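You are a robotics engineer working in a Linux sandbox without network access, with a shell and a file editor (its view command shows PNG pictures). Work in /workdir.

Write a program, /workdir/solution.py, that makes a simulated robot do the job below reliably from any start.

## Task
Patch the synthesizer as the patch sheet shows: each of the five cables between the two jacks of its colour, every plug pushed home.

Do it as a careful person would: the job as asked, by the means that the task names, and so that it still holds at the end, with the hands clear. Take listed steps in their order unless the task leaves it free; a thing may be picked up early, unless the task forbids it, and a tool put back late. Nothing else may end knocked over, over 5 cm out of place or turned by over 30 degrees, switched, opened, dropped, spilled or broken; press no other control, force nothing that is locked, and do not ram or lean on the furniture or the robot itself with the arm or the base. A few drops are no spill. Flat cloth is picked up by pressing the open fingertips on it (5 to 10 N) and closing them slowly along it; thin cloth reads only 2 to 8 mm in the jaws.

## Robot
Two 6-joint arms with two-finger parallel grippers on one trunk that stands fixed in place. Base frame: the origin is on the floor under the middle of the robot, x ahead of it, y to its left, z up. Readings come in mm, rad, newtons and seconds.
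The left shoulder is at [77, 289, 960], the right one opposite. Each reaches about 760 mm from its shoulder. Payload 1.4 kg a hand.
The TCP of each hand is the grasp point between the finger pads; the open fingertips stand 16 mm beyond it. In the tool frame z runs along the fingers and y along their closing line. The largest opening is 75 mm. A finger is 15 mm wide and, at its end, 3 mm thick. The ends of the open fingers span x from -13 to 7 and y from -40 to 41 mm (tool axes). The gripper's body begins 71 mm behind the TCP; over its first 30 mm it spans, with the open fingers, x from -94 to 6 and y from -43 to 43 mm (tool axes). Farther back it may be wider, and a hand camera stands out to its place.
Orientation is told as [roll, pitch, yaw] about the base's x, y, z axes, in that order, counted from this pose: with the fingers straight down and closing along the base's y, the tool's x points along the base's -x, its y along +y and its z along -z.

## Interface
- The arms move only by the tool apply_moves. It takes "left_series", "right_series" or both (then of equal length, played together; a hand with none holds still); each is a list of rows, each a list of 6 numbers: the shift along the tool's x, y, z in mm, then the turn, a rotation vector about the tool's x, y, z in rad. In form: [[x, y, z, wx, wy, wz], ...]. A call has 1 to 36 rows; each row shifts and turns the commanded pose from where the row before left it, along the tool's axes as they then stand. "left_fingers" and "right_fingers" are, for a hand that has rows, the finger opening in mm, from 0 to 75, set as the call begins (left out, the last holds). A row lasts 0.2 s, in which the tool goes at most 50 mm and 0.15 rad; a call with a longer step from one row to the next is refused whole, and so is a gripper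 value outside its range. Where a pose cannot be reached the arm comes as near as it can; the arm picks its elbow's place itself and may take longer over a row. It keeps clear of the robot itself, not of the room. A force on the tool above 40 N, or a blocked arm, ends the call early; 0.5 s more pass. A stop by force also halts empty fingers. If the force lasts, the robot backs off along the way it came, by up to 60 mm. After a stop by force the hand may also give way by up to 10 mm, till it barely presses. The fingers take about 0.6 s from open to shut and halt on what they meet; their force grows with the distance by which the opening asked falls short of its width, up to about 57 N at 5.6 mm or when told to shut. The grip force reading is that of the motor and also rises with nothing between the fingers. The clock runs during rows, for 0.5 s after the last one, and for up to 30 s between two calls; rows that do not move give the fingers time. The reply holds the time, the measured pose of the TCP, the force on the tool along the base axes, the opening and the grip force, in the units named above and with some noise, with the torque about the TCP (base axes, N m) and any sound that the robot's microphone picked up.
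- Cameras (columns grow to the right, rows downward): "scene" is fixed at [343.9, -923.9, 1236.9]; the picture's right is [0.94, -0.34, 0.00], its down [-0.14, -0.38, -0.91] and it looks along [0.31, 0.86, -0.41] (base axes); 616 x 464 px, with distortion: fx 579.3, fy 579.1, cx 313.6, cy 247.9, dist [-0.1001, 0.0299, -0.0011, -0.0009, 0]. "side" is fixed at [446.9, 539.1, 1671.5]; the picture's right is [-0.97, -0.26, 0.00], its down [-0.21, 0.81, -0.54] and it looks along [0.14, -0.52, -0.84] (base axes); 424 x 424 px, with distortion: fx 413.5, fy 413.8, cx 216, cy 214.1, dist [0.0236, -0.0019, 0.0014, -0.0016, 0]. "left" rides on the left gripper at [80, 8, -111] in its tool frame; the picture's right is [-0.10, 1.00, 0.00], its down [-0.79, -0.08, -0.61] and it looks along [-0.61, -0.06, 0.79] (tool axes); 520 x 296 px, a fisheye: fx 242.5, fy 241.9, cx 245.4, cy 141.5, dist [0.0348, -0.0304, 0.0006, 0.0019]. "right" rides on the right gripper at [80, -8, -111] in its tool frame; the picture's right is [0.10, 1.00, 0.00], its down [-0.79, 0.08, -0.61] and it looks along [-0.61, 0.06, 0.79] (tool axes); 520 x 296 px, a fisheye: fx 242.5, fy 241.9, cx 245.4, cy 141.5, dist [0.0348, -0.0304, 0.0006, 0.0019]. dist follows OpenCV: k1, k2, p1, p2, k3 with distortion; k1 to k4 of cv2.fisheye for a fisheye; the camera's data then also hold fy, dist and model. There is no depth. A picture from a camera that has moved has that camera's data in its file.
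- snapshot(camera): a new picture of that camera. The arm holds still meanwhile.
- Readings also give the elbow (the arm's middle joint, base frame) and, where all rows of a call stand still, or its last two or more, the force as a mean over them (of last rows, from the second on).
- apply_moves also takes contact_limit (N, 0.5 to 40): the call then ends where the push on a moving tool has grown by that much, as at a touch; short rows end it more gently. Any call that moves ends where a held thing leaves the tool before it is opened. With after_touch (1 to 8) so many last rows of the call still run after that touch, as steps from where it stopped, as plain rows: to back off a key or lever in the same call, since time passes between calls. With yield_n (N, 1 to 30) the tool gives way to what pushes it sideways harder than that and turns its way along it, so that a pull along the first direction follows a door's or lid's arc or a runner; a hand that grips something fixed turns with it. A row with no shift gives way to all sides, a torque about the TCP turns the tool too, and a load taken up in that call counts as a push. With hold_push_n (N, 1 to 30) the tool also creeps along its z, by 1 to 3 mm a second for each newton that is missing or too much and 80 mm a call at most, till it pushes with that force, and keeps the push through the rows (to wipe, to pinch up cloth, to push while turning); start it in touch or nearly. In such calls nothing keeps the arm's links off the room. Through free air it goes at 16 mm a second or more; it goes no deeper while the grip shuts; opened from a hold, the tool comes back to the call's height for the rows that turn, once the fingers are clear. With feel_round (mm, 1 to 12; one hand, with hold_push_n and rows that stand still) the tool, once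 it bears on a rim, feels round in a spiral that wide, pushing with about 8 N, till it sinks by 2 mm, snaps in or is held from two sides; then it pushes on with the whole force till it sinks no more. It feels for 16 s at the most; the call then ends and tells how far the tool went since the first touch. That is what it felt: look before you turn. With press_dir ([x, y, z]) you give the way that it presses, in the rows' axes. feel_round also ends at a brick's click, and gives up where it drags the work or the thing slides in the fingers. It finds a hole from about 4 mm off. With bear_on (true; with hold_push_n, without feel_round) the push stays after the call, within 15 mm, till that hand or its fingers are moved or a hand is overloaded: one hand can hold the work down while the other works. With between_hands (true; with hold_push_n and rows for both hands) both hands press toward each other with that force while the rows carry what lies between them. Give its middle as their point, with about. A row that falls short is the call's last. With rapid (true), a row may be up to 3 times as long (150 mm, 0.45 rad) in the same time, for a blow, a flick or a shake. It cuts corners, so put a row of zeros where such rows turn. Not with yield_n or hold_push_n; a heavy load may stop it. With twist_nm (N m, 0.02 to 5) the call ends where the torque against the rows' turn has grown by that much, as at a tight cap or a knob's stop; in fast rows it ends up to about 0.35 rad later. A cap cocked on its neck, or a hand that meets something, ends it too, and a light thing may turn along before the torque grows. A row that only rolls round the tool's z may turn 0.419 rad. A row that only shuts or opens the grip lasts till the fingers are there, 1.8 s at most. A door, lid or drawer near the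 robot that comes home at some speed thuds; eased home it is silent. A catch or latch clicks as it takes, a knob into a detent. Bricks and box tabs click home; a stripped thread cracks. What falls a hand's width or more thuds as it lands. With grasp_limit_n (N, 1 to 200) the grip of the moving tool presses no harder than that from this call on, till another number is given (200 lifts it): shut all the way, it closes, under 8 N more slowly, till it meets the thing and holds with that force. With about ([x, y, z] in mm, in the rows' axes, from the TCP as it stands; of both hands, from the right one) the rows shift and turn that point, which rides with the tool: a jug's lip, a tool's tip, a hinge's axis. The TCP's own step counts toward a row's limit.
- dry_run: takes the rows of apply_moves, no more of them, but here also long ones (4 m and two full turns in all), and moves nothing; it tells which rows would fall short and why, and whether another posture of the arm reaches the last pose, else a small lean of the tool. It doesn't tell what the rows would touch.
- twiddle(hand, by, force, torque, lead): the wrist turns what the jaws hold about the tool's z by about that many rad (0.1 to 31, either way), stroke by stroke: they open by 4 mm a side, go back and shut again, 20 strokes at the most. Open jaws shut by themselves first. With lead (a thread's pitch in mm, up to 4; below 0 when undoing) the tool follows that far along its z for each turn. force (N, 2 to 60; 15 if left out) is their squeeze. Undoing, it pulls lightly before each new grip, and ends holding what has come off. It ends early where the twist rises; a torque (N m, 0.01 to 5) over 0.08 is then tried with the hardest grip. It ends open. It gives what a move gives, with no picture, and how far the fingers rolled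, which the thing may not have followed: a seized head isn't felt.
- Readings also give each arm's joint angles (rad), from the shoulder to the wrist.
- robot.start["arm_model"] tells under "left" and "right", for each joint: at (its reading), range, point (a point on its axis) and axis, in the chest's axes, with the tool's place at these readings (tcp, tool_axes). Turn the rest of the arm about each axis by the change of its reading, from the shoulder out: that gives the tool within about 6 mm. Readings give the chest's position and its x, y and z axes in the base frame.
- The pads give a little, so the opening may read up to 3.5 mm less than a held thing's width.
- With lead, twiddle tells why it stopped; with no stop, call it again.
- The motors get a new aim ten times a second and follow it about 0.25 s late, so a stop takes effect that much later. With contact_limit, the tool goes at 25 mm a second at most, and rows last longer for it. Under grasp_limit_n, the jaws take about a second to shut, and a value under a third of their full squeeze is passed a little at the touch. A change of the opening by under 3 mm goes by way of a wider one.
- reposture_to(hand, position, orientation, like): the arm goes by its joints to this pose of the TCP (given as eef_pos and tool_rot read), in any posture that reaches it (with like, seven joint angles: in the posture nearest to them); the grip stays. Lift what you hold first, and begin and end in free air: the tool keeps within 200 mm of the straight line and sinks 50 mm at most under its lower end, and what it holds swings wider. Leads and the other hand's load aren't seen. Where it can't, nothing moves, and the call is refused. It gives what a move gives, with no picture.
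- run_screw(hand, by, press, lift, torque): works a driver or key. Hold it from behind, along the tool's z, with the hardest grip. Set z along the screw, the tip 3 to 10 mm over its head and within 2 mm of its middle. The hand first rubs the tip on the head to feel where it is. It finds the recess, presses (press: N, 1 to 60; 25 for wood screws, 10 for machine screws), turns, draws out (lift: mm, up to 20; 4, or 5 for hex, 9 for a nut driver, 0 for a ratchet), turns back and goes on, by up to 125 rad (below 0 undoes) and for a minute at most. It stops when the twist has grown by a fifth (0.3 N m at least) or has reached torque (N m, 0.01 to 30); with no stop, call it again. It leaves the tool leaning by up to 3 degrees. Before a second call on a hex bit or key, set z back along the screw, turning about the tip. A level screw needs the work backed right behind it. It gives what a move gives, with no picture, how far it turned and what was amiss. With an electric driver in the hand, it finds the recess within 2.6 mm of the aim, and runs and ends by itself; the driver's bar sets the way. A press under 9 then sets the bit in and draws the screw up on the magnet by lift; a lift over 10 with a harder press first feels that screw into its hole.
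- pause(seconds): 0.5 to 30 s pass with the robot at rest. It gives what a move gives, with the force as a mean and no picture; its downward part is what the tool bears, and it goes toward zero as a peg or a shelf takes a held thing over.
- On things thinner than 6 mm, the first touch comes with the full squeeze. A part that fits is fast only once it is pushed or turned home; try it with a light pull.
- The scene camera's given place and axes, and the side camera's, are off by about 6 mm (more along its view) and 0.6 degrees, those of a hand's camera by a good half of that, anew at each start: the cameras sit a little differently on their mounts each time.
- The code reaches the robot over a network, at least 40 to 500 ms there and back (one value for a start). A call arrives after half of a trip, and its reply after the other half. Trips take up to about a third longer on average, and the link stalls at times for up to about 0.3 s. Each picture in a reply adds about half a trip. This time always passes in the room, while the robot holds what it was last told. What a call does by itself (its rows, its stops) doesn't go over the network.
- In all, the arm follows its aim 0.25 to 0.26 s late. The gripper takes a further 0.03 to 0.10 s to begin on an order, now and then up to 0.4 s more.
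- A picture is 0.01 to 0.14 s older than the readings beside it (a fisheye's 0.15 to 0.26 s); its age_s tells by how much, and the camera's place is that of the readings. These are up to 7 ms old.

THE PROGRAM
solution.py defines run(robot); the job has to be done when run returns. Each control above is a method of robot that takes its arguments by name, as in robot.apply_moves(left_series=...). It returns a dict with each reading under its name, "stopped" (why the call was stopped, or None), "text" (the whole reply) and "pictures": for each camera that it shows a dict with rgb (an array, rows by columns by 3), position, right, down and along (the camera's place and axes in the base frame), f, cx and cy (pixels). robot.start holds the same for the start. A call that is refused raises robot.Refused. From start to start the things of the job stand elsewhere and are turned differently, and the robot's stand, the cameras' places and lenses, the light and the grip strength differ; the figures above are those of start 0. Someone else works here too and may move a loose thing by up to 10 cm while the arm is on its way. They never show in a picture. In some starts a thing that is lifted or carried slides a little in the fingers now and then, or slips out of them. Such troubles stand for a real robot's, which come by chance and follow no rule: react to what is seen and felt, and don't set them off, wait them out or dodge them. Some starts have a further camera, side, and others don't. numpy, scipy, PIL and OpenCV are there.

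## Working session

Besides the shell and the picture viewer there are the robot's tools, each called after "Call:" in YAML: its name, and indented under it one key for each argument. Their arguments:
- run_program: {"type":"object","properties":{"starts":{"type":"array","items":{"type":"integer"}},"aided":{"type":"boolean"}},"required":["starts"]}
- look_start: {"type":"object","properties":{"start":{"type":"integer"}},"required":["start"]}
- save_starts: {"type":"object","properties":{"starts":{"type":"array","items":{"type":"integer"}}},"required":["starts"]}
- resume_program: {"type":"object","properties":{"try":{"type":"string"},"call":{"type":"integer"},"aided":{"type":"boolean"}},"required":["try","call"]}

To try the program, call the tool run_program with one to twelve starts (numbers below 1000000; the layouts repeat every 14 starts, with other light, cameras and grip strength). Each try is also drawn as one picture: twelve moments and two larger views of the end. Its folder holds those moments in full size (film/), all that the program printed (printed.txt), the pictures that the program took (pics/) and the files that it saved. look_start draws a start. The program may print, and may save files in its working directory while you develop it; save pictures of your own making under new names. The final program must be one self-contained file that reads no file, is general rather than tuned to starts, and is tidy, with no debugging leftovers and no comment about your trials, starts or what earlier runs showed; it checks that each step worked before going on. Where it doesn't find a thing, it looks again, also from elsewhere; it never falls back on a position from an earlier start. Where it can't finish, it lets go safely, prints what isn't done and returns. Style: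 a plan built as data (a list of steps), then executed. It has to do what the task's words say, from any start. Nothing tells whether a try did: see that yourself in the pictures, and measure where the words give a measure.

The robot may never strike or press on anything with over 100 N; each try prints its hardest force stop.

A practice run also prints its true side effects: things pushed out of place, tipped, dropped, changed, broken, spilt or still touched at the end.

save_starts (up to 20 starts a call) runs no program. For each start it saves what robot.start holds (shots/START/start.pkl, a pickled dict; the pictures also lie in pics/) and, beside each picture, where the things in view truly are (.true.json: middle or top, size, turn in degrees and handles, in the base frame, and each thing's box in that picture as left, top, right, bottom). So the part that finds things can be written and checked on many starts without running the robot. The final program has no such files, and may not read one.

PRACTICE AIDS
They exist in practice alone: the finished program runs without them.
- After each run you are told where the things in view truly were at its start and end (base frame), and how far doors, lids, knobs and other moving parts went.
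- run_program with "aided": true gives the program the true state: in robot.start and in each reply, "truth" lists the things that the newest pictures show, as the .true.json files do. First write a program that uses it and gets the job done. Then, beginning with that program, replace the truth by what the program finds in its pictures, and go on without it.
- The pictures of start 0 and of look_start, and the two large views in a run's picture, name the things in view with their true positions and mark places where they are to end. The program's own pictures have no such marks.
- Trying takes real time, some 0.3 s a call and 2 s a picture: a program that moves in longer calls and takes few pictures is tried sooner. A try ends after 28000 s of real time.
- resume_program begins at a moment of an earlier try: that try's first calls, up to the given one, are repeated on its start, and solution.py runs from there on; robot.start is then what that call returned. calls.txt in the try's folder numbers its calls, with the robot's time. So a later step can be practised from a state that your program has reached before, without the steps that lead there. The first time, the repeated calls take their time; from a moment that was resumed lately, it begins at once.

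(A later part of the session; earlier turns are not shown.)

```bash
cd /workdir; ls -la . src dev runs | head -120; wc -l src/*.py; cat src/a_geo.py src/b_cam.py
```

```text
.:
total 120
drwxr-xr-x  8 agent agent  4096 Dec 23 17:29 .
drwxr-xr-x 22 root  root   4096 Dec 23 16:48 ..
drwxr-xr-x  3 agent agent  4096 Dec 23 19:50 dev
drwxr-xr-x  2 agent agent  4096 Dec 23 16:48 pics
drwxr-xr-x 20 agent agent  4096 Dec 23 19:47 runs
drwxr-xr-x 16 agent agent  4096 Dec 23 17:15 shots
-rw-r--r--  1 agent agent 89176 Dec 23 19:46 solution.py
drwxr-xr-x  2 agent agent  4096 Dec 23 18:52 src
drwxr-xr-x  3 agent agent  4096 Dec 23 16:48 start0

dev:
total 11240
drwxr-xr-x 3 agent agent    4096 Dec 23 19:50 .
drwxr-xr-x 8 agent agent    4096 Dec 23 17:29 ..
-rw-r--r-- 1 agent agent    6500 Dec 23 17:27 base.py
-rw-r--r-- 1 agent agent     996 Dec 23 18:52 build.py
-rw-r--r-- 1 agent agent  137715 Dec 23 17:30 cal.pkl
-rw-r--r-- 1 agent agent     938 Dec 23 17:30 colours.py
-rw-r--r-- 1 agent agent     646 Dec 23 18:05 crop.py
-rw-r--r-- 1 agent agent    1514 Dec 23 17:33 devhooks.py
-rw-r--r-- 1 agent agent     706 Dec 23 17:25 exp1.py
-rw-r--r-- 1 agent agent    1743 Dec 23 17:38 exp2.py
-rw-r--r-- 1 agent agent    3911 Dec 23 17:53 exp3.py
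-rw-r--r-- 1 agent agent    2997 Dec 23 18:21 exp4.py
-rw-r--r-- 1 agent agent    2075 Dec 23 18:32 exp5.py
-rw-r--r-- 1 agent agent    1911 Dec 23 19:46 exp6.py
-rw-r--r-- 1 agent agent  158808 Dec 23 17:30 face0.png
-rw-r--r-- 1 agent agent  152438 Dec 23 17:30 face2.png
-rw-r--r-- 1 agent agent  153601 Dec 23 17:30 face5.png
-rw-r--r-- 1 agent agent    1129 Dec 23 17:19 kin.py
-rw-r--r-- 1 agent agent     327 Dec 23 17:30 lib.py
-rw-r--r-- 1 agent agent 1178869 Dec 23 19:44 m.png
-rw-r--r-- 1 agent agent 1326216 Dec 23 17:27 m0.png
-rw-r--r-- 1 agent agent 2653453 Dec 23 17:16 m1.png
-rw-r--r-- 1 agent agent 1320266 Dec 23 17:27 m2.png
-rw-r--r-- 1 agent agent 2813239 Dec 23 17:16 m3.png
-rw-r--r-- 1 agent agent 1203987 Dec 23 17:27 m5.png
-rw-r--r-- 1 agent agent    2276 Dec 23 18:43 mock.py
-rw-r--r-- 1 agent agent     637 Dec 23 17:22 mont.py
-rw-r--r-- 1 agent agent    1687 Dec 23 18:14 offline.py
-rw-r--r-- 1 agent agent    2119 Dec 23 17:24 poses.pkl
-rw-r--r-- 1 agent agent    4469 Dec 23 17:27 reg.py
-rw-r--r-- 1 agent agent    1032 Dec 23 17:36 show.py
-rw-r--r-- 1 agent agent  107507 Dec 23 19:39 sight011.pkl
-rw-r--r-- 1 agent agent   78176 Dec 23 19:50 sight012.pkl
drwxr-xr-x 2 agent agent    4096 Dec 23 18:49 src_v1
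-rw-r--r-- 1 agent agent     634 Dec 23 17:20 t1.py
-rw-r--r-- 1 agent agent     300 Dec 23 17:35 t10.py
-rw-r--r-- 1 agent agent     641 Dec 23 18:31 t11.py
-rw-r--r-- 1 agent agent     485 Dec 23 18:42 t12.py
-rw-r--r-- 1 agent agent     821 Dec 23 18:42 t13.py
-rw-r--r-- 1 agent agent    1021 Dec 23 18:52 t14.py
-rw-r--r-- 1 agent agent     703 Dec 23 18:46 t15.py
-rw-r--r-- 1 agent agent     712 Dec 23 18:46 t16.py
-rw-r--r-- 1 agent agent     364 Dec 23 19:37 t17.py
-rw-r--r-- 1 agent agent     313 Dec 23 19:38 t18.py
-rw-r--r-- 1 agent agent     827 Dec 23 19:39 t19.py
-rw-r--r-- 1 agent agent     560 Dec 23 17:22 t2.py
-rw-r--r-- 1 agent agent    2554 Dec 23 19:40 t20.py
-rw-r--r-- 1 agent agent     373 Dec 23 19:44 t21.py
-rw-r--r-- 1 agent agent     550 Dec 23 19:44 t22.py
-rw-r--r-- 1 agent agent     506 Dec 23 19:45 t23.py
-rw-r--r-- 1 agent agent     973 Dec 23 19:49 t24.py
-rw-r--r-- 1 agent agent    1120 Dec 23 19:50 t25.py
-rw-r--r-- 1 agent agent     931 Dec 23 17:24 t3.py
-rw-r--r-- 1 agent agent     604 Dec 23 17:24 t4.py
-rw-r--r-- 1 agent agent    1642 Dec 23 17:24 t5.py
-rw-r--r-- 1 agent agent    1273 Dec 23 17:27 t6.py
-rw-r--r-- 1 agent agent     986 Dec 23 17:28 t7.py
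-rw-r--r-- 1 agent agent    1325 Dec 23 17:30 t8.py
-rw-r--r-- 1 agent agent    1412 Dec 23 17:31 t9.py
-rw-r--r-- 1 agent agent    2432 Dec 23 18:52 truth.py

runs:
total 80
drwxr-xr-x 20 agent agent 4096 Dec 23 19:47 .
drwxr-xr-x  8 agent agent 4096 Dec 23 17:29 ..
drwxr-xr-x  4 agent agent 4096 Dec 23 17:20 002_start0
drwxr-xr-x  4 agent agent 4096 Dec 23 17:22 003_start0
drwxr-xr-x  4 agent agent 4096 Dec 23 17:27 004_start0
drwxr-xr-x  4 agent agent 4096 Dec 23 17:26 004_start2
drwxr-xr-x  4 agent agent 4096 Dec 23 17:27 004_start5
drwxr-xr-x  5 agent agent 4096 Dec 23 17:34 005_start0
drwxr-xr-x  5 agent agent 4096 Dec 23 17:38 006_start0
drwxr-xr-x  5 agent agent 4096 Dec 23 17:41 007_start0
drwxr-xr-x  5 agent agent 4096 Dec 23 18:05 008_start0
drwxr-xr-x  5 agent agent 4096 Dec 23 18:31 009_start0
drwxr-xr-x  5 agent agent 4096 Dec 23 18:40 010_start0
drwxr-xr-x  5 agent agent 4096 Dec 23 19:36 011_start2
drwxr-xr-x  5 agent agent 4096 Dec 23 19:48 012_start10
drwxr-xr-x  5 agent agent 4096 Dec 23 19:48 012_start101
drwxr-xr-x  5 agent agent 4096 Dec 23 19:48 012_start12
drwxr-xr-x  5 agent agent 4096 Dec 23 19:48 012_start2
drwxr-xr-x  5 agent agent 4096 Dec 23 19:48 012_start203
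drwxr-xr-x  5 agent agent 4096 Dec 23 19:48 012_start8

src:
total 108
drwxr-xr-x 2 agent agent  4096 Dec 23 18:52 .
drwxr-xr-x 8 agent agent  4096 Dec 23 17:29 ..
-rw-r--r-- 1 agent agent  5384 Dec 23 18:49 a_geo.py
-rw-r--r-- 1 agent agent 13427 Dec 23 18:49 b_cam.py
-rw-r--r-- 1 agent agent  6538 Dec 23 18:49 c_arm.py
-rw-r--r-- 1 agent agent 16102 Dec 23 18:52 d_world.py
-rw-r--r-- 1 agent agent  2617 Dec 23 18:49 e_sheet.py
-rw-r--r-- 1 agent agent 11099 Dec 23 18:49 e_sight.py
-rw-r--r-- 1 agent agent  8837 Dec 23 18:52 f_plan.py
-rw-r--r-- 1 agent agent 16806 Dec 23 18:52 g_work.py
-rw-r--r-- 1 agent agent  2302 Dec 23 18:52 z_run.py
  152 src/a_geo.py
  260 src/b_cam.py
  137 src/c_arm.py
  315 src/d_world.py
   47 src/e_sheet.py
  201 src/e_sight.py
  153 src/f_plan.py
  349 src/g_work.py
   60 src/z_run.py
 1674 total
"""Patch the synthesizer as its patch sheet shows.

Lengths are mm and angles rad, unless a name or comment says degrees. The panel frame has its origin on the
panel in the middle of the OUT row; x points to the knobs, y to the left, z up.
"""
import functools
import heapq
import itertools
from collections import namedtuple

import cv2
import numpy as np
from scipy import ndimage
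from scipy.optimize import least_squares
from scipy.spatial.distance import cdist
from scipy.spatial.transform import Rotation

HANDS = ("left", "right")
UP = np.array([0., 0., 1.])
DOWN_POSE = np.diag([-1., 1., -1.])
rad = np.radians


class Trouble(Exception):
    """A step did not work."""


# ---------------------------------------------------------------- geometry

def unit(v):
    v = np.asarray(v, float)
    return v / np.maximum(np.linalg.norm(v, axis=-1, keepdims=True), 1e-12)


def norm(v):
    return np.linalg.norm(v, axis=-1)


def rot(v):
    angle = np.sqrt(v[0] ** 2 + v[1] ** 2 + v[2] ** 2)
    if angle < 1e-12:
        return np.eye(3)
    k = np.array([[0, -v[2], v[1]], [v[2], 0, -v[0]], [-v[1], v[0], 0]]) / angle
    return np.eye(3) + np.sin(angle) * k + (1 - np.cos(angle)) * k @ k


def rotvec(R):
    return Rotation.from_matrix(R).as_rotvec()


def wrap(angle):
    return (angle + np.pi) % (2 * np.pi) - np.pi


def heading(angle):
    return np.array([np.cos(angle), np.sin(angle), 0.])


def azimuth(v):
    return np.arctan2(v[1], v[0])


class Pose:
    """A rigid transform."""

    def __init__(self, p=(0, 0, 0), R=None):
        self.p = np.array(p, float)
        self.R = np.eye(3) if R is None else R

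    def __matmul__(self, other):
        if isinstance(other, Pose):
            return Pose(self.p + self.R @ other.p, self.R @ other.R)
        return np.asarray(other, float) @ self.R.T + self.p

    def inv(self):
        return Pose(-self.p @ self.R, self.R.T)

    def shifted(self, by):
        return Pose(self.p + by, self.R)

    def nudged(self, d):
        """Shifted by d[:3] and turned about its own origin by d[3:], both in the parent's axes."""
        return Pose(self.p + d[:3], rot(d[3:]) @ self.R)

    def minus(self, other):
        return np.r_[self.p - other.p, rotvec(self.R @ other.R.T)]


def tool_axes(yaw, tilt):
    """Fingers closing level, turned to the heading yaw and tilted from straight down toward it."""
    return rot([0, 0, yaw]) @ rot([0, -tilt, 0]) @ DOWN_POSE


# ---------------------------------------------------------------- arm kinematics

SHOULDER = {"left": np.array([60., 300., 960.]), "right": np.array([60., -300., 960.])}
JOINT_RANGE = np.array([[-2.58, 2.58], [-1.535, 2.059], [0.035, 3.054],
                        [-1.535, 1.535], [-1.535, 1.535], [-2.059, 2.059]])
UPPER_ARM, FOREARM, WRIST_LINK, WRIST_TO_TCP = 264., np.array([-60., 0., 245.]), 74., np.array([44., 0., 166.3])


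def forward(hand, q):
    """The tool's pose, and the places of shoulder, elbow, wrist pitch joint and wrist centre."""
    A = rot([0, 0, q[0]])
    points = [SHOULDER[hand] + A @ [20, 0, 0]]
    for angle, link in zip(q[1:4], ([0, 0, UPPER_ARM], FOREARM, [0, 0, WRIST_LINK])):
        A = A @ rot([0, angle, 0])
        points.append(points[-1] + A @ link)
    A = A @ rot([-q[4], 0, 0]) @ rot([0, 0, q[5]])
    return Pose(points[-1] + A @ WRIST_TO_TCP, A), np.array(points)


def inverse(hand, pose):
    """Joint angles for a pose (None if too far) and the reach that is left over."""
    wrist = pose.p - pose.R @ WRIST_TO_TCP - SHOULDER[hand]
    swing = azimuth(wrist)
    out, side, z = heading(swing), heading(swing + np.pi / 2), pose.R[:, 2]
    link = unit(z - side * (z @ side))
    joint = wrist - WRIST_LINK * link
    r, h = joint @ out - 20, joint[2]
    span, a, b = np.hypot(r, h), UPPER_ARM, norm(FOREARM)
    if not 60 < span < a + b:
        return None, a + b - span
    lift = np.arctan2(r, h) - np.arccos((a * a + span * span - b * b) / (2 * a * span))
    elbow = np.pi - np.arccos((a * a + b * b - span * span) / (2 * a * b)) + np.arctan2(-FOREARM[0], FOREARM[2])
    x0 = np.cross(side, link)
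    roll = np.arctan2(pose.R[:, 0] @ np.cross(z, x0), pose.R[:, 0] @ x0)
    pitch = wrap(np.arctan2(link @ out, link[2]) - lift - elbow)
    return np.array([swing, lift, elbow, pitch, np.arcsin(np.clip(z @ side, -1, 1)), roll]), a + b - span


def within_range(q, margin):
    return q is not None and bool(np.all((q > JOINT_RANGE[:, 0] + margin) & (q < JOINT_RANGE[:, 1] - margin)))


# Sections of a finger: z, x from, x to, thickness (tool axes).
FINGER = ((16, -5, 6, 3), (-25, -43, 7, 14), (-52, -72, 7, 26), (-54, -94, 7, 28), (-70, -94, 7, 28))


def finger_corners(side, opening):
    return np.array([[[x, side * (opening / 2 + y), z] for x in (x0, x1) for y in (0, thick)]
                     for z, x0, x1, thick in FINGER], float)


def inside_hand(points, opening, margin):
    """Which points (tool frame) lie in the fingers or the gripper's body."""
    x, y, z = np.moveaxis(points, -1, 0)
    levels, backs, fronts, thick = np.array(FINGER[::-1], float).T
    inner = np.where(z > levels[0], opening / 2 - margin, -1)
    return ((z < levels[-1] + margin) & (z > -200) & (x < np.interp(z, levels, fronts) + margin)
            & (x > np.interp(z, levels, backs) - 1.4 * margin)
            & (abs(y) > inner) & (abs(y) < opening / 2 + np.interp(z, levels, thick) + margin))

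# ---------------------------------------------------------------- cameras

# Hue and its tolerance (degrees), and the least saturation, of each cable.
COLOURS = {"red": (0, 10, .45), "yellow": (47, 9, .53), "green": (131, 26, .28),
           "blue": (221, 16, .36), "purple": (281, 24, .28)}


class View:
    """A picture with its lens and its pose in the base frame (axes: right, down, along)."""

    def __init__(self, name, data):
        self.name, self.rgb = name, np.ascontiguousarray(data["rgb"])
        u, _, vt = np.linalg.svd(np.array([data["right"], data["down"], data["along"]], float).T)
        self.given = self.pose = Pose(data["position"], u @ vt)
        self.f = np.array([data["f"], data.get("fy", data["f"])], float)
        self.c = np.array([data["cx"], data["cy"]], float)
        self.k = np.r_[np.array(data.get("dist", []), float), np.zeros(5)]
        self.fisheye = data.get("model") == "fisheye"
        self.size = np.array(self.rgb.shape[1::-1])
        self.colours, self.doubt = {}, 2.5
        self.clear = np.ones(self.rgb.shape[:2], np.uint8)
        if self.fisheye:
            pixels = np.stack(np.meshgrid(*map(np.arange, self.size)), -1)
            self.clear[norm((pixels - self.c) / self.f) > 1.07] = 0

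    def colour(self, name):
        """How clearly each pixel has this cable's colour, from 0 to 1."""
        if name not in self.colours:
            hue, tolerance, least = COLOURS[name]
            smooth = cv2.GaussianBlur(self.rgb.astype(np.float32) / 255, (0, 0), 0.6)
            h, s, v = cv2.split(cv2.cvtColor(smooth, cv2.COLOR_RGB2HSV))
            off = abs((h - hue + 180) % 360 - 180) / tolerance
            self.colours[name] = (np.clip(2.5 - 2 * off, 0, 1) * np.clip(.5 + (s - least) / .16, 0, 1)
                                  * np.clip(s * v / .04 - .7, 0, 1))
        return self.colours[name]

    def cable_pixels(self):
        return (sum(self.colour(name) for name in COLOURS) > .4).astype(np.uint8)

    def lens(self, q):
        k = self.k
        if self.fisheye:
            r = np.hypot(q[..., 0], q[..., 1])
            t = np.arctan2(r, q[..., 2])
            s = np.minimum(t * t, 2.)
            scale = t * (1 + s * (k[0] + s * (k[1] + s * (k[2] + s * k[3])))) / np.maximum(r, 1e-9)
            return q[..., :2] * scale[..., None] * self.f + self.c
        depth = np.maximum(q[..., 2], 1e-3)
        x, y = q[..., 0] / depth, q[..., 1] / depth
        s = np.minimum(x * x + y * y, 1.2)
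        m = 1 + s * (k[0] + s * (k[1] + s * k[4]))
        return np.stack([x * m + 2 * k[2] * x * y + k[3] * (s + 2 * x * x),
                         y * m + k[2] * (s + 2 * y * y) + 2 * k[3] * x * y], -1) * self.f + self.c

    def project(self, points, pose=None):
        return self.lens((pose or self.pose).inv() @ points)

    def rays(self, pixels):
        pixels = np.asarray(pixels, float)
        n = (pixels - self.c) / self.f
        for _ in range(10):
            if self.fisheye:
                t = norm(n)[..., None]
                q = np.concatenate([n * np.sinc(t / np.pi), np.cos(t)], -1)
            else:
                q = np.concatenate([n, np.ones_like(n[..., :1])], -1)
            n = n + (pixels - self.lens(q)) / self.f
        return unit(q) @ self.pose.R.T

    def on_level(self, pixels, z):
        rays = self.rays(pixels)
        return self.pose.p + rays * ((z - self.pose.p[2]) / np.minimum(rays[..., 2], -1e-3))[..., None]

    def sample(self, image, pixels):
        """The image's values at these pixels, zero outside it."""
        shape = pixels.shape[:-1]
        uv = np.clip(pixels, -99, 9999).astype(np.float32).reshape(-1, shape[-1], 2)
        return cv2.remap(image, uv[..., 0], uv[..., 1], cv2.INTER_LINEAR).reshape(shape + image.shape[2:])

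    def hide(self, points, margin):
        """Mark what lies behind the hull of these points as not to be used."""
        local = self.pose.inv() @ np.reshape(points, (-1, 3))
        local = local[local[:, 2] > 0.15 * norm(local)]
        if len(local) > 2:
            hull = cv2.convexHull(np.round(np.clip(self.lens(local), -3000, 3000)).astype(np.int32))
            cv2.fillConvexPoly(self.clear, hull, 0)
            cv2.polylines(self.clear, [hull], True, 0, 2 * margin + 1)

    def hide_hand(self, tool, opening, margin):
        for side in (-1, 1):
            corners = finger_corners(side, opening)
            for i in range(len(corners) - 1):
                self.hide(tool @ corners[i:i + 2], margin)
        self.hide(tool @ list(itertools.product((-94, 7), (-64, 0, 64), (-60, -100))), margin)


def pose_jacobian(view, pose, points):
    """Pixels of the points and their derivatives by Pose.nudged."""
    pixels = view.project(points, pose)
    steps = np.diag([.01, .01, .01, 1e-5, 1e-5, 1e-5])
    return pixels, np.stack([(view.project(points, pose.nudged(s)) - pixels) / s.sum() for s in steps], -1)


# ---------------------------------------------------------------- the synthesizer's panel

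PITCH, COLUMNS, ROW_X = 48., 6, {"OUT": 0., "IN": -46.}
JACKS = list(itertools.product(ROW_X, range(COLUMNS)))
PANEL_HEIGHT = 51.5
STRIP = (-25., 16., 156.)
FACE_X, FACE_Y, FACE_RES = (-72., 42.), (-162., 162.), 0.5


def jack_place(jack):
    row, column = jack
    return np.array([ROW_X[row], PITCH * ((COLUMNS - 1) / 2 - column), 0.])


def plane_grid(x_range, y_range, res, z=0.):
    x, y = np.meshgrid(np.arange(*x_range, res) + res / 2, np.arange(*y_range, res) + res / 2, indexing="ij")
    return np.stack([x, y, np.full_like(x, z)], -1)


def masked_correlation(image, seen, patch, least=0.5):
    """Normalised correlation of a patch with an image of which only some pixels count."""
    def slide(a, b):
        return cv2.matchTemplate(a.astype(np.float32), b.astype(np.float32), cv2.TM_CCORR)
    ones, patch = np.ones_like(patch), patch - patch.mean()
    image = (image - (image * seen).sum() / max(seen.sum(), 1)) * seen
    n = np.maximum(slide(seen, ones), 1)
    si, sp = slide(image, ones), slide(seen, patch)
    spread_i = np.maximum(slide(image * image, ones) - si * si / n, 0) + 1e-4 * n
    spread_p = np.maximum(slide(seen, patch * patch) - sp * sp / n, 0) + 2e-3 * n
    score = (slide(image, patch) - si * sp / n) / np.sqrt(spread_i * spread_p)
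    return np.where(n > least * patch.size, score, -1), n / patch.size


def peak(score):
    """The highest score with its place to a fraction of a cell; None if it lies on the border."""
    i, j = np.unravel_index(score.argmax(), score.shape)
    if not (0 < i < score.shape[0] - 1 and 0 < j < score.shape[1] - 1) or score[i - 1:i + 2, j - 1:j + 2].min() < -.9:
        return None
    s = score[i - 1:i + 2, j - 1:j + 2].astype(float)
    slope = np.array([s[2, 1] - s[0, 1], s[1, 2] - s[1, 0]]) / 2
    cross = (s[2, 2] + s[0, 0] - s[0, 2] - s[2, 0]) / 4
    curve = np.array([[s[2, 1] + s[0, 1] - 2 * s[1, 1], cross], [cross, s[1, 2] + s[1, 0] - 2 * s[1, 1]]])
    return s[1, 1], np.array([i, j]) + np.clip(-np.linalg.solve(curve - 1e-6 * np.eye(2), slope), -1, 1)


class Face:
    """The panel's printed face: drawn from its measures at first, then learnt from pictures."""

    def __init__(self):
        grid = plane_grid(FACE_X, FACE_Y, FACE_RES)
        x, y = grid[..., 0], grid[..., 1]
        self.look = np.where((x > STRIP[0]) & (x < STRIP[1]) & (abs(y) < STRIP[2]), .9, .2).astype(np.float32)
        self.patches = []
        for row, column in JACKS:
            jack = jack_place((row, column))
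            r = norm(grid - jack)
            self.look[r < 5.2] = .58
            self.look[r < 2.1] = .05
            self.look[(abs(x - jack[0] + 14.5) < 3.5) & (abs(y - jack[1]) < 15)] = .55
            self.patches.append((jack + [6, 0, 0], 14, 14) if row == "OUT" else (jack, 9, 14))
        self.total, self.weight = 1e-3 * self.look, np.full_like(self.look, 1e-3)
        self.learnt = False

    @staticmethod
    def rectified(view, pose, margin, res):
        """The picture's brightness on the panel's plane, and where that is free of hands and cables."""
        grid = plane_grid((FACE_X[0] - margin, FACE_X[1] + margin), (FACE_Y[0] - margin, FACE_Y[1] + margin), res)
        pixels = view.project(grid, pose)
        free = view.clear * (cv2.dilate(view.cable_pixels(), np.ones((3, 3))) == 0)
        grey = view.rgb.astype(np.float32).mean(-1) / 255
        return view.sample(grey, pixels), (view.sample(free.astype(np.float32), pixels) > .99).astype(np.float32)

    def search(self, view, pose, margin, turns, scales, res=2.):
        """The best match of the whole face when the camera is shifted, turned and scaled about the panel."""
        patch = cv2.resize(self.look, None, fx=FACE_RES / res, fy=FACE_RES / res, interpolation=cv2.INTER_AREA)
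        best = (-1, pose)
        for turn, scale in itertools.product(turns, scales):
            tried = Pose(R=rot([0, 0, turn])) @ Pose(pose.p * scale, pose.R)
            score, share = masked_correlation(*self.rectified(view, tried, margin, res), patch, 0.4)
            score = score * share ** 0.25
            i, j = np.unravel_index(score.argmax(), score.shape)
            if score[i, j] > best[0]:
                best = (score[i, j], tried.shifted([margin - i * res, margin - j * res, 0]))
        return best

    def matches(self, view, pose, margin, res):
        """Points of the face and the pixels at which their surroundings are found."""
        grey, seen = self.rectified(view, pose, margin, res)
        look = cv2.resize(self.look, None, fx=FACE_RES / res, fy=FACE_RES / res, interpolation=cv2.INTER_AREA)
        look = cv2.GaussianBlur(look, (0, 0), 0.7 / res)
        m, points, found = round(2 * margin / res), [], []
        for centre, half_x, half_y in self.patches:
            i0, i1 = (round((centre[0] + s * half_x - FACE_X[0]) / res) for s in (-1, 1))
            j0, j1 = (round((centre[1] + s * half_y - FACE_Y[0]) / res) for s in (-1, 1))
            window = np.s_[i0:i1 + m, j0:j1 + m]
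            best = peak(masked_correlation(grey[window], seen[window], look[i0:i1, j0:j1], 0.6)[0])
            if best and best[0] > 0.6:
                points.append(centre)
                found.append(centre + np.r_[best[1] * res - margin, 0])
        return np.reshape(points, (-1, 3)), view.project(np.reshape(found, (-1, 3)), pose)

    def register(self, view, guess, spread, margins=(12, 6, 3, 3)):
        """The camera's pose in the panel frame, its information matrix and the points that agree; or None."""
        prior = np.diag(np.repeat(spread, 3) ** -2.)
        pose, rng = guess, np.random.default_rng(0)
        for margin in margins:
            points, found = self.matches(view, pose, margin, 1. if margin > 4 else FACE_RES)
            if len(points) < 4:
                return None
            pixels, J = pose_jacobian(view, pose, points)

            def step(weights):
                info = np.einsum("n,nki,nkj->ij", weights, J, J)
                pull = np.einsum("n,nki,nk->i", weights, J, found - pixels) - prior @ pose.minus(guess)
                return np.linalg.solve(info + prior, pull), info

            def agreement(d, tolerance):
                return 1 / (1 + (norm(found - pixels - J @ d) / tolerance) ** 2) ** 2

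            tolerance = max(0.9, margin / 4)
            trials = [step(10. * (rng.permutation(len(points)) < 3))[0] for _ in range(60)]
            d = max(trials, key=lambda t: agreement(t, tolerance).sum())
            for _ in range(5):
                d, info = step(10 * agreement(d, tolerance))
                pose = pose.nudged(d)
                pixels, J = pose_jacobian(view, pose, points)
                d = np.zeros(6)
        good = points[norm(found - pixels) < 0.9]
        return (pose, info, good) if len(good) >= max(5, 0.5 * len(points)) else None

    def learn(self, view, pose):
        """Take over the labels from a registered picture, the more the finer it shows them."""
        grey, seen = self.rectified(view, pose, 0, FACE_RES)
        grid = plane_grid(FACE_X, FACE_Y, FACE_RES)
        x = grid[..., 0]
        levels = []
        for rows in (((x > 8) & (x < 13)) | (abs(x + 7.5) < 1), (abs(x + 33) < 4) | (abs(x - 22) < 2)):
            counted = seen * rows * (abs(grid[..., 1]) < 150)
            share = ndimage.gaussian_filter1d(counted.sum(0), 20) + 1e-6
            levels.append(ndimage.gaussian_filter1d((grey * counted).sum(0), 20) / share)
            seen = seen * (share > 2)
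        light, dark = levels
        grey = .2 + .7 * (grey - dark) / np.maximum(light - dark, .05)
        weight = seen * (light - dark > .1) * (pose.p[2] / norm(grid - pose.p) ** 2 * 250) ** 4
        self.total, self.weight = self.total + weight * np.clip(grey, 0, 1.1), self.weight + weight
        self.look = (self.total / self.weight).astype(np.float32)
        if not self.learnt:
            self.learnt = True
            for column in range(COLUMNS):
                y = jack_place(("OUT", column))[1]
                self.patches += [(np.array([x, y + side * 11, 0]), half, 12)
                                 for x, half in ((-19, 11), (-61, 8)) for side in (-1, 1)]
                self.patches.append((np.array([24, y, 0]), 13, 20))
            self.patches += [(np.array([0, 146, 0]), 9, 14), (np.array([-46, 144, 0]), 8, 12),
                             (np.array([12, -150, 0]), 10, 10), (np.array([-22, -150, 0]), 10, 10)]
```

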